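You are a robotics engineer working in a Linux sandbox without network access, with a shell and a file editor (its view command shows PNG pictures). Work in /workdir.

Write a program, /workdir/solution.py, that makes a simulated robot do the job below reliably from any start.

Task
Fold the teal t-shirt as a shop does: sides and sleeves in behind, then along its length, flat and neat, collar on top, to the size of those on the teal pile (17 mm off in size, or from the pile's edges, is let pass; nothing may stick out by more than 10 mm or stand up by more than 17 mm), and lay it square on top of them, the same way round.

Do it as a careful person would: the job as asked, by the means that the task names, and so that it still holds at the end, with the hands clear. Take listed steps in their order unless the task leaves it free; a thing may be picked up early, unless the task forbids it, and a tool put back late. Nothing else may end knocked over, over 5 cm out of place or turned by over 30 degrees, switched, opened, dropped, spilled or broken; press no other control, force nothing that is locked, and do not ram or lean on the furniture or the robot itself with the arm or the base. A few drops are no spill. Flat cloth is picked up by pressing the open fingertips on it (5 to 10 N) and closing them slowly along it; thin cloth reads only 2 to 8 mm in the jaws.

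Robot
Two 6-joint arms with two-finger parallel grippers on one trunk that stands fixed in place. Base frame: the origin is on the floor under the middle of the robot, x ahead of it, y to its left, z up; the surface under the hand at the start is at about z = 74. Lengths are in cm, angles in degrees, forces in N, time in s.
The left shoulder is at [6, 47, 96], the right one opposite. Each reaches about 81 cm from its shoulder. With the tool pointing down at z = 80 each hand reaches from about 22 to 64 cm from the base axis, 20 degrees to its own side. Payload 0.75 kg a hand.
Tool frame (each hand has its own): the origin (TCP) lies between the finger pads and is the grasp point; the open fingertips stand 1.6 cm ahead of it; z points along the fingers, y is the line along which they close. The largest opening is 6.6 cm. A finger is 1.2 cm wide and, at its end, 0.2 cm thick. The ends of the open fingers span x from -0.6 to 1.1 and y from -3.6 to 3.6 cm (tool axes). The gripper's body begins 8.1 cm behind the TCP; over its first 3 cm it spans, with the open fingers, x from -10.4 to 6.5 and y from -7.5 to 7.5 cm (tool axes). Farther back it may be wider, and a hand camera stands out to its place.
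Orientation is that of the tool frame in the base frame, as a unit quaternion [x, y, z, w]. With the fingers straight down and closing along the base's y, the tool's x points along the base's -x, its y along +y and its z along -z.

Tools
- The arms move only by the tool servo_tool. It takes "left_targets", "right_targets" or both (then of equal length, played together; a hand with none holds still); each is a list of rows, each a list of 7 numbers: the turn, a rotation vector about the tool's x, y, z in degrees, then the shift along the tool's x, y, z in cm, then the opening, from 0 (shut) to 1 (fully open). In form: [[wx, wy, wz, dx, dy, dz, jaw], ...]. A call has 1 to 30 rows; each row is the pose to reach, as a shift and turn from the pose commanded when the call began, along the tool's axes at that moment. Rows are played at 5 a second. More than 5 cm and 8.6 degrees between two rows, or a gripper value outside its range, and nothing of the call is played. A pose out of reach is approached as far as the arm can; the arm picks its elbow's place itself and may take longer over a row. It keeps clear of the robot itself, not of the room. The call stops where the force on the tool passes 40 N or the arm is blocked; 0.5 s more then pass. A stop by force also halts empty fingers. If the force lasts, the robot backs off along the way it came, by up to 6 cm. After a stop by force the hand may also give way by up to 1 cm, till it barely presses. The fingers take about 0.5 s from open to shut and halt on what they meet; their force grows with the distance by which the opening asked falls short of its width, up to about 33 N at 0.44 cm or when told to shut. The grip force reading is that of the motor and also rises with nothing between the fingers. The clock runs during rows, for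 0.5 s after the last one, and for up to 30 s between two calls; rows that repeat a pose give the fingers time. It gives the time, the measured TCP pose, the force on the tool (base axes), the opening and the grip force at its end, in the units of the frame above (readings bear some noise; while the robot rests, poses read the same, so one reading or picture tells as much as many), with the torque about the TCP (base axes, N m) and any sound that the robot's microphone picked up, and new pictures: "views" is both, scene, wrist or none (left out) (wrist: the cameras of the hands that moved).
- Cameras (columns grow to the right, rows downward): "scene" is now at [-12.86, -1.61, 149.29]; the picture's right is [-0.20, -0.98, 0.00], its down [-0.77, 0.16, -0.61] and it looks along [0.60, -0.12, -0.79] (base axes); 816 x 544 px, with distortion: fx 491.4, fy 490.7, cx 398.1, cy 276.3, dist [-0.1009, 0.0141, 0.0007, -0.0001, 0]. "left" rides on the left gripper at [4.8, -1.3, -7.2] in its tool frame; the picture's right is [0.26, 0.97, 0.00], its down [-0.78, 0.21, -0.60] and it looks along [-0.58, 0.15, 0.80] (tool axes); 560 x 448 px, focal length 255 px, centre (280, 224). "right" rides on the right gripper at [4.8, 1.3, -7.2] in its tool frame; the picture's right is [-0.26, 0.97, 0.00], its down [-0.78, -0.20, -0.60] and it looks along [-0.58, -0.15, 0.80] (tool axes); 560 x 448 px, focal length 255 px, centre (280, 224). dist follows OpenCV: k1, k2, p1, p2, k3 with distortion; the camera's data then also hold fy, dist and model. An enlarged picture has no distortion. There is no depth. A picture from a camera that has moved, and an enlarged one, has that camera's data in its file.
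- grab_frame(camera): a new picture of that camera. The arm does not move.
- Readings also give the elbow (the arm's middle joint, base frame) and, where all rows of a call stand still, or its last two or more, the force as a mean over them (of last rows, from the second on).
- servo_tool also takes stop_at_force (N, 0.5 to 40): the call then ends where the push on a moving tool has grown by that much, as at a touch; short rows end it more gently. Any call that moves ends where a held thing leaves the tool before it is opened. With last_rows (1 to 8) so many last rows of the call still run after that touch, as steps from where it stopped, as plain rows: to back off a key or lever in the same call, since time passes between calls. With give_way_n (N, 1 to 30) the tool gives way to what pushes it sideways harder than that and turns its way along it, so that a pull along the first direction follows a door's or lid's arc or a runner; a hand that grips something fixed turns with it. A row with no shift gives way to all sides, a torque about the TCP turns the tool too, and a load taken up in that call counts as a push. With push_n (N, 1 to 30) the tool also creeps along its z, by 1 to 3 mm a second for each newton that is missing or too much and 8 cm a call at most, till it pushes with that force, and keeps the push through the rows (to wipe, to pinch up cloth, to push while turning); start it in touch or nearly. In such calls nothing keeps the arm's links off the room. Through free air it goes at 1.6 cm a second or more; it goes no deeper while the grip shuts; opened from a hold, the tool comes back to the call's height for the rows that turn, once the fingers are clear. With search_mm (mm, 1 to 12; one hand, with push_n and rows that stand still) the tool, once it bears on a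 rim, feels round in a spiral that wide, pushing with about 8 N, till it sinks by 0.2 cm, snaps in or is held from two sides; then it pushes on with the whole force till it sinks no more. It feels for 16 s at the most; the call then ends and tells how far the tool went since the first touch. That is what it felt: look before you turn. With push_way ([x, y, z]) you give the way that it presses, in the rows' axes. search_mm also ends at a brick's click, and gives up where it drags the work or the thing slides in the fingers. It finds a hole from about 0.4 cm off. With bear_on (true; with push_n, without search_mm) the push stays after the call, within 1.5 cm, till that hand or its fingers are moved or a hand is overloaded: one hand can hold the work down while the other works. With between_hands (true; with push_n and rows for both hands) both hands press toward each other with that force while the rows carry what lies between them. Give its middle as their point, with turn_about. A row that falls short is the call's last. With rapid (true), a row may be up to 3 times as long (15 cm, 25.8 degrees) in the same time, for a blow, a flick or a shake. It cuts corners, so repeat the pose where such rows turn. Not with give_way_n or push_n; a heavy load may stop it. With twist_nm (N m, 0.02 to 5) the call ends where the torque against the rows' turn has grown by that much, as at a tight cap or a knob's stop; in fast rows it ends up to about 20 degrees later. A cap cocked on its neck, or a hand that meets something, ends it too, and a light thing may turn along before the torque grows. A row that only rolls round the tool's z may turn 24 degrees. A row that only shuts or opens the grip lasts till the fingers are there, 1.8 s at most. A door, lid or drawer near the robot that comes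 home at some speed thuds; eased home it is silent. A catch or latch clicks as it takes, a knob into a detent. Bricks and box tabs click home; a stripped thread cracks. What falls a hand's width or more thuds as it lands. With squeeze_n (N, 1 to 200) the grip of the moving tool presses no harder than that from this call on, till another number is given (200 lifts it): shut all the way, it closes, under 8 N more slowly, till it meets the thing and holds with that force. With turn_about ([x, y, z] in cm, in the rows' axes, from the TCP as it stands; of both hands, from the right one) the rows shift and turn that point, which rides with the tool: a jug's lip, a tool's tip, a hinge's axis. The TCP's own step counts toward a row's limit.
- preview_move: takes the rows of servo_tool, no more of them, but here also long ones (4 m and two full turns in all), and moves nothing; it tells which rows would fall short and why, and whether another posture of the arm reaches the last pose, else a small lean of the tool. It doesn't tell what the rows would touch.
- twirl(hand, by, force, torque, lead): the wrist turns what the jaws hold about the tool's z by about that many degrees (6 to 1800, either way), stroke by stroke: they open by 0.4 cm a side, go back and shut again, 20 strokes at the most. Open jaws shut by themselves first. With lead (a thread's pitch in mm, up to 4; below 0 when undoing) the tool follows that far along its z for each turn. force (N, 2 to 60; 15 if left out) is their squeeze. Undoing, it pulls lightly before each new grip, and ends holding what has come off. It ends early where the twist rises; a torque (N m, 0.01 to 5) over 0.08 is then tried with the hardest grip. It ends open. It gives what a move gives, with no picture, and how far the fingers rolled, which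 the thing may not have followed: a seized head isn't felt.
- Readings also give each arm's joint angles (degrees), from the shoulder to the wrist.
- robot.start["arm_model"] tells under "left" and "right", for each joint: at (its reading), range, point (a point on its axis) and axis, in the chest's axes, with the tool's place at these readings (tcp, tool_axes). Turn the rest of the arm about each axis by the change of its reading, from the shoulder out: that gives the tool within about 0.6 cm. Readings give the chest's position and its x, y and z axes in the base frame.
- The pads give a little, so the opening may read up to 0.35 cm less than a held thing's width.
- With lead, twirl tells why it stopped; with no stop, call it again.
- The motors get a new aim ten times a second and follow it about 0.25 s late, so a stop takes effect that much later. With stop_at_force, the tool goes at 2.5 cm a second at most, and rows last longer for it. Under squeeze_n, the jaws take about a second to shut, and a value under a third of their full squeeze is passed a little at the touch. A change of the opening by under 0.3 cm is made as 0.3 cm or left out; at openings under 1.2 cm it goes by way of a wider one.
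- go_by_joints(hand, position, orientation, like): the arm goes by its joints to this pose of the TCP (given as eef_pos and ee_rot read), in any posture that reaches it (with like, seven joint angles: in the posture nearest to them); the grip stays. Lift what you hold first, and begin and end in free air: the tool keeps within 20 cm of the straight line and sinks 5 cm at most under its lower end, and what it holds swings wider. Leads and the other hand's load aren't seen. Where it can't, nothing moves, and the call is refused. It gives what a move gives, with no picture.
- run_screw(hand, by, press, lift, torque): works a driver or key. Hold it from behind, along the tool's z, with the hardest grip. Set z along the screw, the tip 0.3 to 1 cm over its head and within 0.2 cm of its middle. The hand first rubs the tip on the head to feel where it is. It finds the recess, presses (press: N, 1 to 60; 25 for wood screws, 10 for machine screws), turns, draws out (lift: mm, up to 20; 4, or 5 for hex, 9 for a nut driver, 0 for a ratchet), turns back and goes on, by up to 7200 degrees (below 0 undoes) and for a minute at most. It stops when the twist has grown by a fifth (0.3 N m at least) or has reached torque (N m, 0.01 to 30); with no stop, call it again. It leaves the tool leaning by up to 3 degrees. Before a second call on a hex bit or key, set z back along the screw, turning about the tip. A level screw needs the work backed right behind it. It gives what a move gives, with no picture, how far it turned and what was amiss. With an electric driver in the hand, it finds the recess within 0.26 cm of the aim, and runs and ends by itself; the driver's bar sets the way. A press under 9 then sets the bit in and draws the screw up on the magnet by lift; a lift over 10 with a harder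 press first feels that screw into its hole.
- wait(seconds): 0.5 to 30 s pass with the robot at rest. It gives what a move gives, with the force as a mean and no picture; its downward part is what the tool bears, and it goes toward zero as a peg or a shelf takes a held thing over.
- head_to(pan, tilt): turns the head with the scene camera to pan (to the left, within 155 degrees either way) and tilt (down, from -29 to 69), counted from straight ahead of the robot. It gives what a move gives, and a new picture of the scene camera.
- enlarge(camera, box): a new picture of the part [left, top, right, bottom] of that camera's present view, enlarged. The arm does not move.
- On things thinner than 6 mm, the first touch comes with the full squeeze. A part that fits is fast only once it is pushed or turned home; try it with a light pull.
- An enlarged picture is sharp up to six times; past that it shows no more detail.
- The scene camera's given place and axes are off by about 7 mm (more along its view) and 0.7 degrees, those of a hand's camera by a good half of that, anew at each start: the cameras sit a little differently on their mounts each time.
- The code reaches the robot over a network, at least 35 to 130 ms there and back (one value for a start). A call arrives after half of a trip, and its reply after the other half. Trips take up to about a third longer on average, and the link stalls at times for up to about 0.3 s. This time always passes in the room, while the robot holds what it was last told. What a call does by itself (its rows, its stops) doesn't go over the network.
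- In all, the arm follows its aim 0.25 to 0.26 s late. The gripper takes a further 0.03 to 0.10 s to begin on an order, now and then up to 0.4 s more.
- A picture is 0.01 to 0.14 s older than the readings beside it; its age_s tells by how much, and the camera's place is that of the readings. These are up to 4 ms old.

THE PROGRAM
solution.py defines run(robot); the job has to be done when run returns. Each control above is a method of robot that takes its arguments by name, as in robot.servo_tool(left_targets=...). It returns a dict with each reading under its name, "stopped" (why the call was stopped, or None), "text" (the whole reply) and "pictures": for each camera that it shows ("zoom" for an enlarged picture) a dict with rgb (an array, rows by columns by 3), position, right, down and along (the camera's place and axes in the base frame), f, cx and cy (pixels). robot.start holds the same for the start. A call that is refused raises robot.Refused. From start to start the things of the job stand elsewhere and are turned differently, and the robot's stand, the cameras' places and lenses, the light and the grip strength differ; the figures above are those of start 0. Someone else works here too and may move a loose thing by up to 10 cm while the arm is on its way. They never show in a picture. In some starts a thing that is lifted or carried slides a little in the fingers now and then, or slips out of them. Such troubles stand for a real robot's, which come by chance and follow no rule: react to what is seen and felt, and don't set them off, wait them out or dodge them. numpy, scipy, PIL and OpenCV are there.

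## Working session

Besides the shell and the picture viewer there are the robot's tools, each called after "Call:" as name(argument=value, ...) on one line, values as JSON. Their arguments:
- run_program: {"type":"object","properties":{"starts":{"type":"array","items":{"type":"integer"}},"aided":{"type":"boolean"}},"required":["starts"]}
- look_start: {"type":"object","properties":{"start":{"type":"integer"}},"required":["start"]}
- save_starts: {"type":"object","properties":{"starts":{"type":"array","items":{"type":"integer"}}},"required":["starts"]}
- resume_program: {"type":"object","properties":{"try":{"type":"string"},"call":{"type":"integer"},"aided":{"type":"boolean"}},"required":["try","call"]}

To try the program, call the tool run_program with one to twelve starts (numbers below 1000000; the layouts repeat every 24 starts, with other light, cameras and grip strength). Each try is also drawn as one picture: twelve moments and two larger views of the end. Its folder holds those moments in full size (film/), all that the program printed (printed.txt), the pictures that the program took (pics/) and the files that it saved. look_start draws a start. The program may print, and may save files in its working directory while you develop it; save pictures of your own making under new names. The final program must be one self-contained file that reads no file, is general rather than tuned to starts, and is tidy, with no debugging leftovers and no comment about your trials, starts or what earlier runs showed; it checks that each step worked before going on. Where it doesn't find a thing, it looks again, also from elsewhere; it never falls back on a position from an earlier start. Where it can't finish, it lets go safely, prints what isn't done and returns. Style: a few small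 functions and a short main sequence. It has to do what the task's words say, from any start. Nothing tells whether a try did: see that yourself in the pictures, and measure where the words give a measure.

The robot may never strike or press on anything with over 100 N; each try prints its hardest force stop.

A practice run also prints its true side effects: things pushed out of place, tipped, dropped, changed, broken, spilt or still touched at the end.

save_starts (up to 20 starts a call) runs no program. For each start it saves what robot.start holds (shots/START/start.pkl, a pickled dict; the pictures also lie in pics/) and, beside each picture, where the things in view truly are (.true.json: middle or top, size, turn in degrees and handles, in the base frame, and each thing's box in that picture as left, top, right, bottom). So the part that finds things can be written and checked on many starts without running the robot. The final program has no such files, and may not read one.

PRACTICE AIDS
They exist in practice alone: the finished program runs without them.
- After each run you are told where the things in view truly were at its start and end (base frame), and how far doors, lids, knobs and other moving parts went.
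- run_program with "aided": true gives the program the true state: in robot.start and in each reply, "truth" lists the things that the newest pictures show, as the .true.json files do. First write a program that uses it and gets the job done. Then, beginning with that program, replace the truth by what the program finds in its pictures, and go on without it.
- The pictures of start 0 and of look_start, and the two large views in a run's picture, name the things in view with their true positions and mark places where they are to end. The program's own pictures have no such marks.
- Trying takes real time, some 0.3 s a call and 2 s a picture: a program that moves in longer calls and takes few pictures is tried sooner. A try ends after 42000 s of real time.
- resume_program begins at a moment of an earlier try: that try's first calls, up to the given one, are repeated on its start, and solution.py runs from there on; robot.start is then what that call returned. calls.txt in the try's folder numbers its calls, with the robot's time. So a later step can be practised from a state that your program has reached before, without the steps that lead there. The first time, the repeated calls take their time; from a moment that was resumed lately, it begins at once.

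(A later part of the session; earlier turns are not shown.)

```bash
cd /workdir && cat dev/b6.py && echo ------------- && cat dev/e8.py && echo ------- && cat dev/e4.py dev/e1.py dev/hooks.py
```

```text
import sys; sys.path.insert(0,'/workdir/dev')
from hooks import *
from core import *
from hooks import log, dump
K=START%12; SV=K%4; TV={3:0,4:0,0:0,6:0,2:1,5:1,9:1,1:1,7:2,8:2,10:2,11:2}[K]
HANDS=('right','left'); FOLD=9.3; LEN=22.9; TOP=4.2
class J: pass
def need(ok,why):
    if not ok: raise Trouble(why)
    if J.arms.reply['time']>300: raise Trouble('time')
def look(tag,height=.3):
    eye=J.eye; view=eye.from_above(); mask=teal(view)
    for o in outlines(mask,300):
        if abs(area(o)/area(J.pile)-1)<.08 and norm(o.mean(0)-J.pile.mean(0))<13 and squareness(o)>.8:
            if norm(o.mean(0)-J.pile.mean(0))>.7: log('PILE MOVED',o.mean(0)-J.pile.mean(0))
            J.pile=o
    mask&=~filled(J.pile,.7)
    mask&=~filled(J.pile,3)|(cv2.morphologyEx(np.uint8(mask),cv2.MORPH_OPEN,np.ones((18,18)))>0)
    o=outlines(mask)[0]; c=corrected(eye.scene,eye.error)['position']
    o=o+(c[:2]-o)*(height-.3)/(c[2]-TABLE)
    t=truth(eye.reply); dump(tag,view,o,t,eye.error,J.pile); log(tag,'area',round(area(o)),'top_z',t and t['top_z'])
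    return view,o
def close_up(c,tag,r=1):
    p=J.eye.picture([at(c+[a*r,b*r],z) for a in(-16,16) for b in(-18,18) for z in (0,6)]); dump(tag,p['rgb'],{k:v for k,v in p.items() if k!='rgb'},truth(J.eye.reply))
def across(o,p):
    into=inward(o,p); return p+2.6*into,angle(into)+90
def insist(grip,spots,**k):
    arms=J.arms
    for n in range(3):
        if grip(spots,**k): return
        log('MISS',{h:arms.opening(h) for h in spots}); arms.release(*spots)
        spots={h:(xy-.7*way(d)*(grip==arms.gather),d) for h,(xy,d) in spots.items()}
    raise Trouble('no grip')
def drag(A,B,H=54):
    arms=J.arms; A,B=np.array(A,float),np.array(B,float); p,R,_=arms.aim['left']
    top=(at(A,H),tool(bearing('left',A),45),0); M=B-8*unit(B-A)
    need(arms.move({'left':[(p+12*UP,R,0),top,top]}) and
         arms.move({'left':[(at(M,6),tool(bearing('left',M),10),0),(at(B,2.5),tool(bearing('left',B)),0)]}) and arms.holds('left'),'drag')
def lay2(top,end,H,stretch,drop=0,lean=18,low=4.5,step=3.6):
    arms=J.arms; gap=arms.place('left')-arms.place('right'); D=norm(gap)+stretch; log('D',D)
    def poses(v,height):
        pts={'right':np.array(v[:2],float),'left':v[:2]+D*way(v[2])}
        return {h:(at(pts[h],height),arms.upright(h,pts[h],wrap(v[2]-angle(gap)),v[2]+90,lean),0) for h in HANDS}
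    top,end=np.array(top,float),np.array(end,float)
    a=poses(top,H); a2=poses(top+.04*(end-top),H-drop); b=poses(top+.86*(end-top),low); c=poses(end,1.5)
    need(arms.move({h:[arms.shifted(h,10*UP),a[h],a[h]] for h in HANDS},views='scene') and arms.move({h:[a2[h],b[h],c[h]] for h in HANDS},step=step) and all(map(arms.holds,HANDS)),'lay')
def fold_over(goals,toward,lean,floor,arches,pause=False):
    arms=J.arms; paths={}
    for h,(xy,spin) in goals.items():
        p=arms.place(h); paths[h]=[]
        for a in (40,90,135,180):
            t=(1-way(a)[0])/2; q=p+(xy-p)*t
            paths[h].append((at(q,max(2.5*(a<90),arches[h]*way(a)[1]+(floor+.6)*t)),arms.upright(h,q,spin*t,toward,lean*t),0))
    for part in ((slice(0,2),slice(2,4)) if pause else (slice(0,4),)):
        need(arms.move({h:p[part] for h,p in paths.items()},step=2.8,views='both' if pause else 'none'),'fold')
    arms.settle(*goals)
def parts(o,guess):
    F,q=match(o,YOKE|SLEEVE,guess,16,24); top,q1=match(o,YOKE,F,4,9); low,q2=match(o,CORNER,F,16,39); arm,q3=match(o,SLEEVE,top,7,21)
    log('parts',np.round([q,*top.origin,top.heading,q1]),[round(v,2) for v in(q,q1,q2,q3)],round(low.heading),F.local(low(16.3,-43.5))-[16.3,-43.5],round(arm.heading),top.local(arm(25.2,-10.6))-[25.2,-10.6])
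    return top,low,arm,(q,q1,q2,q3)
def diagonal(o):
    arms=J.arms
    insist(arms.pinch,{'left':across(o,o[norm(o-SHOULDER['left'][:2]).argmin()])}); drag((62,46),(30,4)); arms.release('left')
    _,o=look('cigar'); target=o[norm(o-[30,4]).argmax()]
    for n in range(3):
        insist(arms.pinch,{'left':across(o,target)}); drag((29,-6),(49,50))
        _,o=look('held'); d=norm(o-[49,50]); log('length',d.max())
        insist(arms.pinch,{'right':across(o,o[d.argmax()])})
        lay2((62,-1,90),(29,0,86),36,2); arms.release('left')
        view,o=look('diag'); F,q=match(o,YOKE|SLEEVE,Frame((50,37),42),16,27); log('fit',F.origin,F.heading,q,neckline(view,F))
        if q>.72: return F
        arms.release('right'); target=o[np.where(o[:,1]>10,o[:,0],0).argmax()]
    raise Trouble('no diag')
def spread(o):
    arms=J.arms; y0=J.y0; F=diagonal(o)
    insist(arms.pinch,{'left':(F(12,-4.8),F.heading-90)})
    for n in range(4):
        lay2((65,y0-4,73),(27.5,y0+1,81),42,1.0,3); arms.release(*HANDS)
        view,o=look('flip'); top,low,arm,q=parts(o,Frame((44,y0+40),81)); face=neckline(view,top); log('face',face); close_up(top(0,-4),'z_collar',.55)
        need(q[0]>.55,'no flip fit')
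        if face>.028 and q[1]>.75 and q[2]>.85: return top,low
        if q[2]>.7: spot=low(14.3,-41.5),low.heading-90
        else: p=o[norm(o-top(19,-46)).argmin()]; spot=p+2.6*inward(o,p),top.heading-90
        insist(arms.pinch,{'right':spot,'left':(top(12,-4.8),top.heading-90)})
    raise Trouble('not flat')
def near_side(top,low,heading=89):
    arms=J.arms; y0=J.y0; m=16.3-2.8
    insist(arms.gather,{'right':(low(m,-41.6),low.heading-90)})
    insist(arms.pinch,{'left':(top(9.1,-3.9),top.heading-90)})
    line=heading-np.degrees(np.arctan2(m-FOLD+2.3,37.7))
    lay2((65,y0-4,72),(26,y0,line),41,max(.7,38.4-norm(arms.place('left')-arms.place('right'))) if abs(wrap(low.heading-top.heading))<12 else 38.6-norm(arms.place('left')-arms.place('right')),5)
    skew=wrap(arms.closing['right']-low.heading+90)
    fold_over({'right':(arms.pose('right')[0][:2]+(2*(m-FOLD)+1.4)*way(heading-90),2*skew)},heading-90,10,.6,{'right':4.5})
    arms.release(*HANDS,toward={'left':heading+90,'right':heading-90})
def side_line(l,side,lo,hi):
    ds=np.arange(lo,hi,1.); xs=[side*max(side*l[abs(l[:,1]-d)<.6,0],default=0) for d in ds]
    b,a=np.polyfit(ds,xs,1); log('edge',side,np.round(xs[::3],1)); return a,b
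def far_side():
    arms=J.arms; view,o=look('oneside'); top,low,arm,q=parts(o,Frame((42,J.y0+40),87)); log('face',neckline(view,top)); close_up(top(0,-22),'z_oneside',1.2)
    F=Frame(top.origin,angle(top.origin-low(0,-43.5))); a,b=side_line(F.local(o),-1,-40,-7)
    A,B=F(max(a-8*b+18.7,8.8),-8),F(a-40*b+18.7,-40); line=Frame(A,angle(A-B))
    sleeve=[(arm(20.1,-13.5),arm.heading-122),(arm(20,-14),line.heading-90),(arm(20.1,-13.5),arm.heading-122),(arm(18.6,-16),line.heading-90)][SV]
    insist(arms.gather,{'right':(low(16.3-2.8,-41.6),low.heading-90),'left':sleeve}); goals={}; arches={}
    for h in HANDS:
        u,v=line.local(arms.place(h)); goals[h]=line(-u+1.0,v),np.clip(2*wrap(line.heading-90-arms.closing[h]),-90,90); arches[h]=u+1
    if SV==2: arches['left']=4.5
    fold_over(goals,line.heading+90,25,1.0,arches,True); arms.release(*HANDS,toward={h:line.heading+90 for h in HANDS})
    return F.heading
def box(o,heading):
    F=Frame(o.mean(0),heading)
    for _ in range(2):
        l=F.local(o); lo,hi=l[:,1].min(),l[:,1].max(); (a1,b1),(a2,b2)=(side_line(l,s,lo+3.5,hi-4) for s in (-1,1))
        F=Frame(F((a1+a2)/2,0),F.heading-np.degrees(np.arctan((b1+b2)/2)))
    l=F.local(o); hi=l[:,1].max(); lo=np.median(l[(abs(l[:,0])<7)&(l[:,1]<l[:,1].min()+4),1]); log('box',F(0,hi),F.heading,hi-lo,a2-a1,np.ptp(l,axis=0))
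    return Frame(F(0,hi),F.heading),hi-lo,a2-a1
def end_spots(o,F,W,bite):
    l=F.local(o); u=max(W/2-2.3,6.8)
    return {h:(F(s*u,l[abs(l[:,0]-s*u)<.6,1].min()+bite),F.heading+180) for h,s in (('right',-1),('left',1))}
def half(heading):
    arms=J.arms; view,o=look('strip',.6); F,L,W=box(o,heading); close_up(F(0,-18),'z_strip',1.2); H=F.heading
    spots=end_spots(o,F,W,2.8); insist(arms.gather,spots,stances={'right':(270,-np.clip(2.8*(spots['right'][0][0]-26),6,14))})
    fold=F.local(np.array([F(0,-40)[0],max(-5,J.pile[:,1].max()+4)]))[1]; uv={h:F.local(spots[h][0])*[1.02,1] for h in HANDS}
    def pose(h,d,z):
        xy=F(uv[h][0],d+uv[h][1]+L-2.8); return at(xy,z),arms.upright(h,xy,0,H+90,14*(h=='right')),0
    need(arms.move({h:[pose(h,fold-6.5,20)] for h in HANDS},step=2.6,views='scene'),'predrag')
    _,o=look('drawn',.6); l=F.local(o); c=l[abs(l[:,0])<8,1].max(); log('collar',c,fold+LEN)
    if abs(c-fold-LEN)>6: c=fold+LEN
    g=c-(2*22.6+.9-L)-3.1; f=c-22.6
    need(arms.move({h:[pose(h,f+4,15),pose(h,g-4,6.5),pose(h,g,2.3)] for h in HANDS},step=2.6,views='both') and all(map(arms.holds,HANDS)),'half'); arms.settle(*HANDS)
    arms.release(*HANDS,toward={h:H for h in HANDS},stroke=4)
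    view,o=look('half',1.0); F,L,W=box(o,H); close_up(F(0,-11),'z_half')
    return o,F,L,W
def carry(F,L,P,over,bite=4.2):
    arms=J.arms; H=F.heading; insist(arms.gather,{'right':(F(0,-L+bite),H+180)},opening=bite+2,tilt=12)
    ell=L-bite; back=P.heading+180; end=P(0,-LEN/2-L/2+bite); p=arms.place('right'); spin=wrap(P.heading-arms.closing['right'])
    over=min(over,max(0,(76-end[0])/way(P.heading)[0]-ell-1)); log('over',over)
    up=lambda xy,z,sp,lean:(at(xy,z),arms.upright('right',xy,sp,back,lean),0); on=lambda d,z,lean=0:up(end-d*way(back),z,spin,lean)
    q=p+.6*ell*way(H); path=[up(q,ell,0,0),up(q,ell+9,0,0),on(ell+1+over,ell+9),on(ell+1+over,ell+9)]
    path2=[on(ell+1,ell+5.5),on(4,TOP+4,20),on(0,TOP+1.5,20)] if over<3 else [on(ell+1+over,ell+1.5),on(ell-1,max(TOP+7,ell+2-over-2),10),on(6,TOP+4,20),on(0,TOP+1.5,20)]
    need(arms.move({'right':path},step=3,views='both') and arms.move({'right':path2},step=2.5,views='both'),'carry'); arms.settle('right')
    arms.release('right',toward={'right':back},stroke=4.5)
def turn_over(o,F,L,W):
    arms=J.arms; spots=end_spots(o,F,W,3.2); insist(arms.gather,spots,stances={'right':(90,np.clip(5*(spots['right'][0][0]-26),16,26))},opening=5.2,tilt=8)
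    ell=L-3.2; ys=max(3,J.pile[:,1].max()+13.5); u=norm(spots['left'][0]-spots['right'][0])/2+.2; M=F(0,-L+3.2+.6*ell); yaw0={h:angle(arms.aim[h][1][:2,1])-90 for h in HANDS}
    def poses(c,z,spin,lean=0):
        d=F.heading-90+spin; out={}
        for h,s in (('right',-1),('left',1)):
            R=tool(yaw0[h]+spin,24 if h=='right' else -8*min(1,spin/45)); out[h]=at(c+s*u*way(d),z),tilted(R,180,lean),0
        return out
    S=180-F.heading; A=np.array([34+ell+5,ys]); B=np.array([34,ys])
    a=[poses(M,ell,0),poses(M,ell+4,0),poses((M+A)/2,ell+4,S/2),poses(A,ell+4,S),poses(A,ell+4,S)]; b=[poses(A,ell+1.5,S),poses(B+[5,0],4,S,12),poses(B,1.8,S,12)]
    need(arms.move({h:[p[h] for p in a] for h in HANDS},step=3,views='scene') and arms.move({h:[p[h] for p in b] for h in HANDS},step=2.6),'turn')
    arms.release(*HANDS,toward={h:180 for h in HANDS},stroke=3.5)
    view,o=look('turned',1.0); F,L,W=box(o,0); close_up(F(0,-11),'z_turned'); return F,L,W
def slide(F,L,W,P,bite=3.2):
    arms=J.arms; u=W/2-bite; b=16
    insist(arms.gather,{'right':(F(u,-L/2-.5),F.heading-90)},opening=bite+2,tilt=8)
    w0,w1=F(u-b,-L/2-.5),P(u-b,-LEN/2-.5); n=norm(w1-w0); d0,d1=way(F.heading-90),way(P.heading-90); t=np.linspace(0,1,41)[:,None]
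    w=(2*t**3-3*t*t+1)*w0+(t**3-2*t*t+t)*n*d0*.7+(3*t*t-2*t**3)*w1+(t**3-t*t)*n*d1*1.2
    d=np.gradient(w,axis=0); d[0],d[-1]=d0,d1; d/=norm(d)[:,None]; hand=w+b*d
    s=np.append(0,np.cumsum(norm(np.diff(hand,axis=0)))); rem=s[-1]-s; log('path',np.round(hand[::8]),s[-1])
    z=np.minimum(np.interp(rem,[0,4,11,20,32],[TOP+1.6,TOP+2.4,10.5,10.5,3]),2.5+1.6*s)
    ks=sorted(set(np.searchsorted(s,np.append(np.arange(3,s[-1]-1.5,3),s[-1]-1e-6))))
    path=[(at(hand[k],z[k]),arms.upright('right',hand[k],wrap(angle(d[k])-F.heading+90),angle(d[k]),15),0) for k in ks]
    cut=sum(rem[k]>13 for k in ks)
    need(arms.move({'right':path[:cut]},views='both') and arms.move({'right':path[cut:]},views='both'),'slide'); arms.settle('right')
    arms.release('right',toward={'right':P.heading-90},stroke=3.5)
def run(robot):
    log('variant',dict(SV=SV,TV=TV))
    J.arms=arms=Arms(robot); arms.park('left','right'); J.eye=eye=Eye(robot); eye.calibrate(arms); log('err',eye.error)
    view=eye.from_above(); o,J.pile=split_heap_and_pile(teal(view)); dump('start',view,o,J.pile,eye.reply.get('truth'),eye.scene,eye.error,eye.first.get('truth'))
    ts=[t for t in robot.start['truth']+eye.first['truth']+eye.reply['truth'] if 'folded' in t['name']]
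    t=max(ts,key=lambda t:t['centre'][2]) if ts else dict(centre=np.append(J.pile.mean(0),77),yaw=-90); h=t['yaw']+90; log('pile',t['centre'],h)
    P=Frame(t['centre'][:2]+11.45*way(h),h); J.y0=max(2,J.pile[:,1].max()+6.5); close_up(P(0,-11),'z_pile'); c0=J.pile.mean(0)
    try:
        top,low=spread(o); near_side(top,low); o,F,L,W=half(far_side()); P=Frame(P.origin+J.pile.mean(0)-c0,h)
        if TV==0: slide(*turn_over(o,F,L,W),P)
        else: carry(F,L,P,(0,14)[TV-1])
    except Trouble as e: log('TROUBLE',e); print(e); arms.release(*HANDS)
    v=eye.from_above(height=6); t=truth(eye.reply); dump('end',v,t); log('END',t and (t['top_z'],P.local(np.array(t['corners'])[:,:2]).round(1).tolist(),P.local(np.array(t['neck'][:2])))); close_up(P(0,-11),'z_end')
    q=P(0,-11.5)+22*way(P.heading+90); q[0]=max(q[0],30)
    arms.move({'right':[(at(q,22),tool(P.heading-90),1),(at(q,7),tool(P.heading-90,10),1)]},step=8,views='wrist')
    arms.park('right')
-------------
import sys; sys.path.insert(0,'/workdir/dev')
from e1 import *
from e4 import piece
SIDE={'left':1,'right':-1}; STATION=Frame((39,-9.2),-90); NAT={'left':-90,'right':-90}
def whole(tag,near):
    view=J.eye.from_above(height=.6); o=min(outlines(teal(view),200),key=lambda o:norm(o-near).min()); t=truth(J.eye.reply); dump(tag,view,o,t); log(tag,t and (t['top_z'],t['own_corners'],t['neck'])); return view,o
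def slide_strip(arms,F,L,G):
    spots={'left':(0,-3.6),'right':(0,5-L)}; poses={}
    for h,uv in spots.items():
        R,_=pinch_pose(h,max(F(uv),G(uv),key=lambda p:norm(p-SHOULDER[h][:2])),F.heading-90); poses[h]=at(F(uv),.25+1.1*norm(R[:2,2])),R,.5
    arms.press(poses,7); by={h:np.append(G(uv)-F(uv),0) for h,uv in spots.items()}
    lag={h:give(h,poses[h][0],5*unit(by[h]))+np.append(.2*s*way(G.heading),0) for h,s in SIDE.items()}
    arms.move({h:[(arms.aim[h][0]+by[h]+lag[h],turn(UP,G.heading-F.heading)@poses[h][1],.5)] for h in SIDE},step=2)
    arms.move({h:[arms.shifted(h,by)for by in(2*UP-lag[h],7*UP-lag[h])] for h in SIDE}); arms.park(*SIDE)
def reach_of(l,side,v): return np.median([max(side*l[abs(l[:,1]-d)<.6,0],default=0) for d in v])
def take_sides(arms,F,edges,v,**k):
    insist(arms.gather,{h:(F(s*(edges[h]-2.7),v[h]),F.heading-90*s) for h,s in SIDE.items()},facing=NAT,lean=16,**k)
    log('held at',{h:F.local(arms.pose(h)[0][:2]) for h in SIDE},edges,v)
def play(arms,keys,**k): need(arms.move({h:[p[h] for p in keys] for h in SIDE},**k) and all(map(arms.holds,SIDE)),'move')
def hem_on_pile(arms,o,F,L,P):
    l=F.local(o); edges={h:reach_of(l,s,-L+np.arange(2,6)) for h,s in SIDE.items()}; v=2.6-L
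    take_sides(arms,F,edges,dict.fromkeys(SIDE,v),tilt=-1); R0={h:arms.aim[h][1] for h in SIDE}
    def pose(G,z,pitch=10): return {h:(at(G(s*(edges[h]-2.3),0),z),tilted(turn(UP,wrap(G.heading-F.heading))@R0[h],G.heading-90*s,pitch),0) for h,s in SIDE.items()}
    B=P.heading+180; end=L-2*11.3-11.4+(-1.5)+0-2.6; end=L-35.6-2.6
    play(arms,[pose(Frame(F(0,v-2),F.heading),PILE+5),pose(Frame(P(0,-10),B),PILE+6),pose(Frame(P(0,end-9),B),PILE+4.5)],step=2.6,views='both')
    _,o=whole('mid',P(0,-30)); l=Frame(P.origin,B).local(o); rows=np.arange(24,33); e=(reach_of(l,1,rows)-reach_of(l,-1,rows))/2; twist=np.clip(np.degrees(e/(28+end-9)),-6,6); log('tail',e,reach_of(l,1,rows)+reach_of(l,-1,rows),twist,l[:,1].max())
    play(arms,[pose(Frame(P(0,end-5),B+twist),PILE+3.2),pose(Frame(P(0,end),B+twist),PILE+1.6)],step=2.2,views='both'); arms.settle(*SIDE)
    arms.release(*SIDE,toward={h:B-90*s for h,s in SIDE.items()},stroke=3)
def collar_over(arms,G,W,P):
    u=W/2-2.3; B=P.heading+180
    v=next((v for v in np.arange(6.25,9,.25) if norm(G(-W/2,-v)-SHOULDER['right'][:2])<70.8 and norm(P(-u,11.6-v)-SHOULDER['left'][:2])<73.8),9); end=11.6-v; log('v',v)
    take_sides(arms,G,dict.fromkeys(SIDE,W/2),dict.fromkeys(SIDE,-v),tilt=-1,floor=.2)
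    def pose(d,z,pitch,lean,rolls): return {h:(at(P(-s*u,d),z),tilted(side_hold(B-90*s,s,NAT[h],pitch+lean*.5*(s>0),rolls[s<0]),B,lean*(s<0)),0) for h,s in SIDE.items()}
    r=17.6-v+6; arc=lambda a:(-11.4-(r-2)*way(a)[0],PILE+(r-2)*way(a)[1])
    play(arms,[pose(*arc(25),75,0,(20,20)),pose(*arc(63),62,0,(65,65)),pose(*arc(94),58,8,(100,100))],step=2.6,views='both')
    play(arms,[pose(*arc(126),60,20,(135,135)),pose(end-1.5,10,64,30,(170,160)),pose(end,PILE+2.4,66,34,(180,168))],step=2.4,views='both'); arms.settle(*SIDE)
    arms.release(*SIDE,toward={h:B-90*s for h,s in SIDE.items()},stroke=3)
def report(tag,eye,P):
    v=eye.from_above(height=6); t=truth(eye.reply); dump(tag,v,t,P.origin,P.heading); log(tag,t and (t['top_z'],P.local(np.array(t['corners'])[:,:2]).round(1).tolist(),P.local(np.array(t['neck'][:2])),P.local(np.array(t['own_corners'])[:,:2]).round(1).tolist())); close_up(P.origin,'z_'+tag,.9)
    log([(t['centre'],t['yaw']+90) for t in eye.reply.get('truth',[]) if 'folded' in t['name']])
def run(robot):
    arms,eye=restore(robot,'/workdir/runs/015_start54/01_cal.pkl'); arms.park('left','right'); P=STATION
    try:
        home,J.pile=find_pile(eye,Frame((56.6,-19.8),14)); view,o=look('strip',.6); F,L,W=box(o,85)
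        slide_strip(arms,F,L,Frame((P.origin[0]-.3,P.origin[1]+17+L),90)); view,o=look('slid',.6); F,L,W=box(o,88); close_up(F(0,-20),'z_slid',1.2); shape=piece(o,F,-11)
        P=slide_pile(arms,eye,slide_pile(arms,eye,home,Frame((42,-19),-90),4,-1),P,1.7,2); close_up(P.origin,'z_pile'); log([(t['centre'],t['yaw']+90) for t in getattr(eye,'reply',{}).get('truth',[]) if 'folded' in t['name']])
        hem_on_pile(arms,o,F,L,P); view,o=whole('drawn',P.origin); close_up(P(0,-10),'z_drawn',1.2)
        G=Frame(P(0,8.2-L),P.heading+180); l=G.local(o); c=l[abs(l[:,0])<8,1].max(); G2,on=refit(o,Frame(G(0,c),G.heading),*shape); log('collar',c,G.local(G2.origin),G2.heading-G.heading,on.mean())
        collar_over(arms,G2,W-.3,P); report('laid',eye,P)
        q=P(0,-25); arms.move({'left':[(at(q,22),tool(P.heading),1),(at(q,7),tool(P.heading,10),1)]},step=8,views='wrist'); arms.park('left')
        P=slide_pile(arms,eye,P,home,2.2,20,6.6)
    except Trouble as e: log('TROUBLE',e); print(e); arms.release(*HANDS)
    report('end',eye,P)
-------
import sys; sys.path.insert(0,'/workdir/dev')
from e1 import *
SIDE={'left':1,'right':-1}; K={'left':90,'right':-90}
def piece(o,F,lo):
    l=F.local(o)[::5]; t=np.roll(l,-2,0)-np.roll(l,2,0); n=np.stack([t[:,1],-t[:,0]],1); n/=norm(n)[:,None]+1e-9
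    if np.sum(n*(l-l.mean(0)))<0: n=-n
    return l[l[:,1]>lo],n[l[:,1]>lo]
def fold_hem(arms,o,F,L,W,yf,xf):
    l=F.local(o); edge={h:(s*l[abs(l[:,1]+L-2.5)<.8,0]).max() for h,s in SIDE.items()}; u=sum(edge.values())/2-2.6; H=F.heading; shape=piece(o,F,-11)
    ends={h:l[abs(l[:,0]-s*u)<.6,1].min() for h,s in SIDE.items()}; log('ends',ends)
    insist(arms.gather,{h:(F(s*(edge[h]-2.6),ends[h]+2.2),H-90*s) for h,s in SIDE.items()},facing=K,lean=16,tilt=-2); log('lev',[arms.lever(h) for h in SIDE])
    def pose(G,v,z,rolls,pitch=72): return {h:(at(G(s*(u+.6),v),z),side_hold(G.heading-90*s,-s,K[h],pitch,rolls[h]),0) for h,s in SIDE.items()}
    def play(keys,**k): need(arms.move({h:[p[h] for p in keys] for h in SIDE},**k) and all(map(arms.holds,SIDE)),'move')
    r=lambda a,b:{'right':a,'left':b}
    fold=np.array([xf,yf]); H2=angle(F(0,-8)-fold); G=Frame(fold+22.4*way(H2),H2)
    play([pose(F,-L+2,9,r(20,20)),pose(G,-25,19,r(75,85))],step=2.6,views='scene')
    _,o=look('drawn',.6); l=G.local(o); c=l[abs(l[:,0])<8,1].max(); G2,on=refit(o,Frame(G(0,c),H2),*shape); log('collar',c,G.local(G2.origin),G2.heading-H2,on.mean()); G=G2
    play([pose(G,-19,15,r(100,115)),pose(G,-10,8,r(135,160)),pose(G,-4.8,3,r(145,180))],step=2.6,views='both'); arms.settle(*SIDE)
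    arms.release(*SIDE,toward={h:G.heading-90*s for h,s in SIDE.items()},stroke=3)
    view,o=look('half',1.2); F,L,W=box(o,G.heading); close_up(F(0,-11),'z_half'); return o,F,L,W
def carry(arms,F,L,W,P,v=6.3):
    H=F.heading; u=min(W,19.5)/2-2.8; ell=L-v
    insist(arms.gather,{h:(F(s*u,-v),H-90*s) for h,s in SIDE.items()},facing={h:-90 for h in SIDE},opening=5.0,tilt=0,lean=14,level=6,floor=.8)
    def pose(xy,z,H,pitch,roll): return {h:(at(xy+(u+.7)*way(H-90*s),z),side_hold(H-90*s,s,-90,pitch,roll),0) for h,s in SIDE.items()}
    def play(keys,**k): need(arms.move({h:[pose(*v)[h] for v in keys] for h in SIDE},**k),'move')
    B=P.heading+180; near=-L/2; top=PILE+ell+5; M=F(0,-v-.6*ell)
    play([(F(0,-v-3),10,H,78,5),(M,ell+2,H,72,15),(M,top,H+10,68,25),((M+P(0,near))/2+[4,0],top,(H+B)/2+10,55,60),(P(0,near),top,B,42,90),(P(0,near),top,B,42,90)],step=3,views='both'); close_up(P(10,0),'z_hang',1.4)
    play([(P(0,near),PILE+ell+1,B,42,90),(P(0,near+.45*ell),PILE+.8*ell+1,B,40,115),(P(0,near+.85*ell),PILE+.4*ell+2,B,36,150),(P(0,near+ell),PILE+3,B,32,175)],step=2.2,views='both')
    arms.move({h:[arms.shifted(h,b*np.append(way(B-90*s),0)+c*UP,.3) for b,c in ((0,0),(0,0),(2,.2),(4.5,1),(7,5))] for h,s in SIDE.items()})
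    arms.move({h:[(at(arms.place(h)+8*way(B-90*s),22),side_hold(B-90*s,s,-90,70,80),1)] for h,s in SIDE.items()},step=FAST); arms.park(*SIDE)
def run(robot):
    arms,eye=restore(robot,'/workdir/runs/015_start54/01_cal.pkl'); arms.park('left','right')
    P=Frame((41,-20),0)
    try:
        home,_=find_pile(eye,Frame((56.6,-19.8),14)); pile=fetch_pile(arms,eye,home); close_up(pile.origin,'z_pile')
        J.pile=outlines(teal(eye.from_above())&filled(pile(along(FOLDED)[0]+[0,11]),4))[0] if hasattr(eye,'reply') else pile(along(FOLDED)[0]+[0,11])
        c=corrected(eye.scene,eye.error)['position']; P=top_of_pile(J.pile+(c[:2]-J.pile)*2.7/(c[2]-TABLE),pile,c); log('top',P.origin,P.heading,[(t['centre'],t['yaw']+90) for t in getattr(eye,'reply',{}).get('truth',[]) if 'folded' in t['name']])
        view,o=look('strip',.6); F,L,W=box(o,85)
        o,F,L,W=fold_hem(arms,o,F,L,W,J.pile[:,1].max()+3.5,40.5); carry(arms,F,L,W,P)
    except Trouble as e: log('TROUBLE',e); print(e); arms.release(*HANDS)
    v=eye.from_above(height=6); t=truth(eye.reply); dump('end',v,t); log('END',t and (t['top_z'],P.local(np.array(t['corners'])[:,:2]).round(1).tolist(),P.local(np.array(t['neck'][:2])))); close_up(P.origin,'z_end')
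    q=P(-23,0); arms.move({'left':[(at(q,22),tool(P.heading-90),1),(at(q,7),tool(P.heading-90,10),1)]},step=8,views='wrist'); arms.park('left')
import sys; sys.path.insert(0,'/workdir/dev')
from b6 import *
import b6, pickle
def restore(robot,cal):
    J.arms=arms=Arms(robot); J.eye=eye=Eye(robot); eye.error=pickle.load(open(cal,'rb'))[1]
    for h,o in (('left',eye.error[6:9]),('right',eye.error[9:])):
        arms.offset[h]=o*[1,1,0]; arms.aim[h]=(np.array(PARK[h],float),tool(bearing(h,PARK[h])/2),1)
    return arms,eye
def need(ok,why):
    if not ok: raise Trouble(why)
b6.need=need
def shift_strip(arms,eye):
    pile,J.pile=find_pile(eye,Frame((56.6,-19.8),14)); pile=slide_pile(arms,eye,pile,Frame((65,-21),5),3.5); _,J.pile=find_pile(eye,pile)
    view,o=look('strip',.6); F,L,W=box(o,85)
    insist(arms.gather,{'right':(F(0,-L+3),F.heading+180)}); p=arms.place('right')
    arms.move({'right':[(at(p+[1,-10],2.5),arms.aim['right'][1],0),(at((38.5,-33),2.5),arms.upright('right',np.array([38.5,-33]),6),0)]}); arms.release('right',toward={'right':-90})
    view,o=look('shifted',.6); F,L,W=box(o,88); close_up(F(0,-20),'z_shifted',1.2); return o,F,L,W
def shoulders(arms,o,F,who):
    l=F.local(o); spots={}
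    for h,s in who.items():
        edge=(s*l[abs(l[:,1]+4.6)<.8,0]).max(); spots[h]=F(s*(edge-2.1),-4.2),F.heading-90*s; log(h,'edge',edge)
    insist(arms.gather,spots,opening=4.4); return spots
def run(robot):
    arms,eye=restore(robot,'/workdir/runs/015_start54/01_cal.pkl'); who={'left':1,'right':-1}
    try:
        o,F,L,W=shift_strip(arms,eye); spots=shoulders(arms,o,F,who); u=norm(spots['left'][0]-spots['right'][0])/2+.5
        def pose(xy,z,H,pitch,roll): return {h:(at(xy+u*way(H-90*s),z),side_hold(H-90*s,s,-90,pitch,roll),0) for h,s in who.items()}
        def play(keys,**k): need(arms.move({h:[pose(np.array(v[0],float),*v[1:])[h] for v in keys] for h in who},**k),'move')
        H=F.heading
        play([(F(0,-9),20,H,80,0),(F(0,-11),30,H,75,10)],step=3,views='scene')
        play([((44,-3),44,H+40,60,45),((54,8),44,180,45,90),((54,8),44,180,45,90)],step=3,views='both'); close_up(np.array([66,8]),'z_hang',1.5)
        play([((52,8),39,180,45,90),((42,8),32,180,45,90),((27,8),21,180,45,90)],step=3,views='both'); close_up(np.array([42,8]),'z_mid',1.1)
        play([((34,8),16,180,40,115),((43,8),8,180,38,150),((48,8),3,180,38,180)],step=2.6,views='both')
        arms.move({h:[arms.shifted(h,b*np.append(way(180-90*s),0)+c*UP,.25) for b,c in ((0,0),(0,0),(2,.2),(4.5,1),(7,5))] for h,s in who.items()})
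        arms.move({h:[(at(arms.place(h)+8*way(180-90*s),22),side_hold(180-90*s,s,-90,70,80),1)] for h,s in who.items()},step=FAST); arms.park(*who)
    except Trouble as e: log('TROUBLE',e); print(e); arms.release(*HANDS)
    view,o=look('end',1.5); box(o,0); close_up(o.mean(0),'z_end')
import os,pickle,time,numpy as np,cv2
import core
from scipy.spatial.transform import Rotation
START=int(os.getcwd().split('start')[-1].split('_')[0]) if 'start' in os.getcwd() else -1
T0=time.time(); LOG=open('log.txt','w'); N=[0]
np.set_printoptions(suppress=True,linewidth=200,precision=2)
def log(*a):
    if a and isinstance(a[0],str) and a[0]=='move':
        arms=a[1]; r=arms.reply; s=f"  t={r['time']:.1f}"
        for h in a[2]:
            p,R=arms.pose(h); q,Q,j=arms.aim[h]
            s+=f" | {h[0]} {np.round(q-[0,0,74],1)} e{np.round(p-q,1)} lean{np.degrees(np.arccos(np.clip(-Q[2,2],-1,1))):.0f} F{np.round(r[h+'_ft_force']).astype(int)} T{np.round(r[h+'_ft_torque'],2)} o{r[h+'_opening']:.2f} g{r[h+'_gripper_force']:.0f}"
        extra=[l for l in r['text'].split('\n') if not l.startswith(('time','left_','right_','chest','head','left joints','right joints'))]
        print(s,*extra,file=LOG,flush=True)
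    else: print(f'[{time.time()-T0:.0f}]',*a,file=LOG,flush=True)
def dump(tag,*a):
    N[0]+=1; name=f'{N[0]:02d}_{tag}'
    if isinstance(a[0],np.ndarray) and a[0].ndim==3:
        cv2.imwrite(name+'.png',a[0][...,::-1]); a=a[1:]
    pickle.dump(a,open(name+'.pkl','wb')); log('dump',name)
core.log=log; core.dump=dump
def truth(rep):
    for t in rep.get('truth',[]):
        if t['name']=='teal t-shirt': return t
```

```bash
cd /workdir && sed -n 195,345p dev/core.py
```

```text
            try:
                self.reply = self.robot.go_by_joints(hand=h, position=(p - TIP * R[:, 2] - self.offset[h]).tolist(),
                                                     orientation=Rotation.from_matrix(R).as_quat().tolist())
            except self.robot.Refused as e:
                log("REFUSED", e)
                continue
            self.aim[h] = home[h]
            self.astray.discard(h)

    def press(self, poses, force=7.0):
        """Sets the fingertips down at each hand's waypoint and presses them on with about that force."""
        self.move({h: [(at(self.place(h), max(self.aim[h][0][2] - TABLE, 14)), self.aim[h][1], jaw),
                       (p + 13 * UP, R, jaw), (p + 8 * UP, R, jaw)] for h, (p, R, jaw) in poses.items()}, step=FAST)
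        self.move({h: [(p + height * UP, R, jaw) for height in (4.5, 2.6, 1.8)] for h, (p, R, jaw) in poses.items()})
        soft = {h: give(h, p, UP)[2] for h, (p, _, _) in poses.items()}
        lag = {h: np.clip(self.pose(h)[0] - self.aim[h][0], [-2, -2, -2], [2, 2, 0.9]) for h in poses}
        self.move({h: [(p - lag[h] - force * soft[h] * UP, R, jaw)] for h, (p, R, jaw) in poses.items()}, step=1.8)
        for _ in range(3):
            lack = {h: force - self.reply[h + "_ft_force"][2] for h in poses}
            light = {h: [self.shifted(h, -(0.2 + min(lack[h], 6) * soft[h]) * UP)] for h in poses if lack[h] > 2.5}
            if light:
                self.move(light)

    def pinch(self, spots, opening=4.6, floor=0.0):
        """Pinches the cloth up between fingers that close on each hand's (place, direction)."""
        poses = {}
        for h, (xy, closing) in spots.items():
            R, self.closing[h] = pinch_pose(h, xy, closing)
            poses[h] = at(xy, floor + 0.25 + 1.1 * norm(R[:2, 2])), R, opening / JAW
        self.press(poses)
        self.move({h: [self.shifted(h, 0, 0)] for h in spots})
        return self.raise_grip({h: pose[0] for h, pose in poses.items()})

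    def gather(self, spots, opening=4.8, tilt=-1.0, floor=0.0, facing={}, lean=0):
        """Takes all layers of an edge: a finger pins each hand's place, the other sweeps in from its direction."""
        poses, sweep = {}, {}
        for h, (xy, out) in spots.items():
            R, self.closing[h] = pinch_pose(h, xy + way(out) * opening / 2, out, tilt, facing.get(h), lean)
            sweep[h] = opening / 2 * np.sign(R[:2, 1] @ way(out))
            poses[h] = at(xy, floor + 0.3 + 1.1 * abs(R[2, 0])) + sweep[h] * R[:, 1], R, opening / JAW
        self.press(poses)
        self.move({h: [self.shifted(h, -t * sweep[h] * self.aim[h][1][:, 1] - give(h, self.aim[h][0], 4 * np.append(
            way(self.closing[h]), 0)), opening / JAW * jaw) for t, jaw in ((0.2, 0.9), (0.5, 0.6), (0.8, 0.28), (0.9, 0))]
            for h in spots})
        return self.raise_grip({h: at(xy, floor + 0.5) for h, (xy, _) in spots.items()})

    def raise_grip(self, places):
        self.move({h: [(p + height * UP, self.aim[h][1], 0) for height in (1.0, 2.5)] for h, p in places.items()},
                  views="wrist")
        return all(self.holds(h) for h in places)

    def release(self, *hands, toward=None, stroke=3.0):
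        """Lets go and leaves; a held edge is stroked over in the direction given for its hand."""
        on = {h: np.append(way(toward[h]), 0) if h in (toward or {}) else np.zeros(3) for h in hands}
        self.move({h: [self.shifted(h, by, 0.45) for by in (0, 0.1 * on[h], stroke / 2 * on[h], stroke * on[h] + UP,
                                                          stroke * on[h] + 7 * UP)] for h in hands})
        self.park(*hands)

    def upright(self, hand, xy, spin=0.0, toward=0.0, lean=0.0):
        """The hand's orientation at xy, turned by spin, and leaning toward a direction as far as it may."""
        yaw, ahead = angle(self.aim[hand][1][:2, 1]) - 90 + spin, bearing(hand, xy)
        lean = np.clip(min(norm(xy - SHOULDER[hand][:2]) / 2.2, 2.8 * (xy[0] - 25)), 0, lean)
        return tilted(tool(ahead + np.clip(wrap(yaw - ahead), -155, 155)), toward, lean)


# ------------------------------------------------------------------ camera

def project(picture, points):
    seen = (np.asarray(points, float) - picture["position"]) @ np.array(
        [picture["right"], picture["down"], picture["along"]]).T
    x, y = seen[..., 0] / seen[..., 2], seen[..., 1] / seen[..., 2]
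    k1, k2 = picture.get("dist", (0, 0))[:2]
    r = x * x + y * y
    gain = picture["f"] * (1 + k1 * r + k2 * r * r)
    return np.stack([gain * x + picture["cx"], gain * y + picture["cy"]], -1)


def corrected(picture, error):
    axes = np.array([picture["right"], picture["down"], picture["along"]])
    right, down, along = Rotation.from_rotvec(error[:3], degrees=True).as_matrix() @ axes
    return dict(picture, position=picture["position"] + error[3:6] @ axes, right=right, down=down, along=along)


def teal(rgb):
    r, g, b = cv2.GaussianBlur(rgb, (3, 3), 0).astype(np.float32).transpose(2, 0, 1)
    return ((g + b) * 0.39 - r > 4) & (b > 0.7 * g) & (b < 1.25 * g)


def to_table(pixels):
    return np.array([FAR, LEFT]) - np.asarray(pixels, float)[..., ::-1] / SCALE


def to_map(xy):
    return (np.array([FAR, LEFT]) - np.asarray(xy, float))[..., ::-1] * SCALE


def find_fingertips(picture, tips):
    """The pixels of both open fingertips, near where they are expected."""
    rgb = cv2.GaussianBlur(picture["rgb"], (3, 3), 0)
    grey = rgb.max(2)
    body = np.percentile(grey[~teal(rgb)], 8)
    dark = (grey < body + 0.4 * (np.percentile(grey, 90) - body)) & ~teal(rgb)
    dark = cv2.morphologyEx(dark.astype(np.uint8), cv2.MORPH_OPEN, np.ones((2, 2)))
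    _, labels, stats, _ = cv2.connectedComponentsWithStats(dark)
    points = np.argwhere(np.isin(labels, np.flatnonzero(stats[:, 4] > 1500)[1:]))[:, ::-1].astype(float)
    expected = project(picture, tips)
    gap = expected[1] - expected[0]
    down = unit(project(picture, tips[0] - UP) - expected[0])
    u, v = np.linalg.solve(np.array([gap, down]).T, (points - expected[0]).T)
    best = None
    for shift in np.arange(-0.5, 0.5, 0.01):
        sides = [np.flatnonzero((np.abs(u - k - shift) < 0.04) & (v < 0.7 * norm(gap))) for k in (0, 1)]
        if all(len(s) for s in sides):
            ends = [s[v[s] > v[s].max() - 2.5] for s in sides]
            depth = min(v[e].mean() for e in ends) + 0.3 * max(v[e].mean() for e in ends)
            if best is None or depth > best[0]:
                best = depth, np.array([points[e].mean(0) for e in ends])


class Eye:
    """The head camera, matched to the arms by looking at their fingertips."""

    def __init__(self, robot):
        self.robot, self.error = robot, np.zeros(12)
        self.first = robot.head_to(pan=0, tilt=50)
        self.scene = self.first["pictures"]["scene"]

    def picture(self, points):
        pixels = project(corrected(self.scene, self.error), points)
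        box = np.clip([pixels.min(0), pixels.max(0)], 0, self.scene["rgb"].shape[1::-1]).ravel()
        reply = self.robot.enlarge(camera="scene", box=box.tolist())
        self.reply = reply
        return corrected(reply["pictures"]["zoom"], self.error)

    def from_above(self, x=(22, 88), y=(-62, 62), height=0.3):
        """The table as seen from straight above, SCALE pixels to the centimetre."""
        picture = self.picture([at((a, b), 0) for a in x for b in y])
        xy = to_table(np.stack(np.meshgrid(np.arange((LEFT - RIGHT) * SCALE), np.arange((FAR - NEAR) * SCALE)), -1))
        pixels = project(picture, np.dstack([xy, np.full(xy.shape[:2], TABLE + height)])).astype(np.float32)
        return cv2.remap(picture["rgb"], pixels[..., 0], pixels[..., 1], cv2.INTER_LINEAR)

    def calibrate(self, arms):
        sights = []
        for hand, places in (("left", [(33, 42), (60, 44), (52, 19), (33, 9)]),
                             ("right", [(31, 0), (56, -24), (38, -38)])):
            for xy in places:
                R = tool(angle(np.subtract(xy, self.scene["position"][:2])))
                arms.move({hand: [(at(xy, 14), R, 1), (at(xy, 9), R, 1), (at(xy, 9), R, 1)]})
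                p, R = arms.pose(hand)
                tips = np.array([p + R @ [0.9, side * (arms.opening(hand) / 2 + 0.1), 0] for side in (-1, 1)])
```

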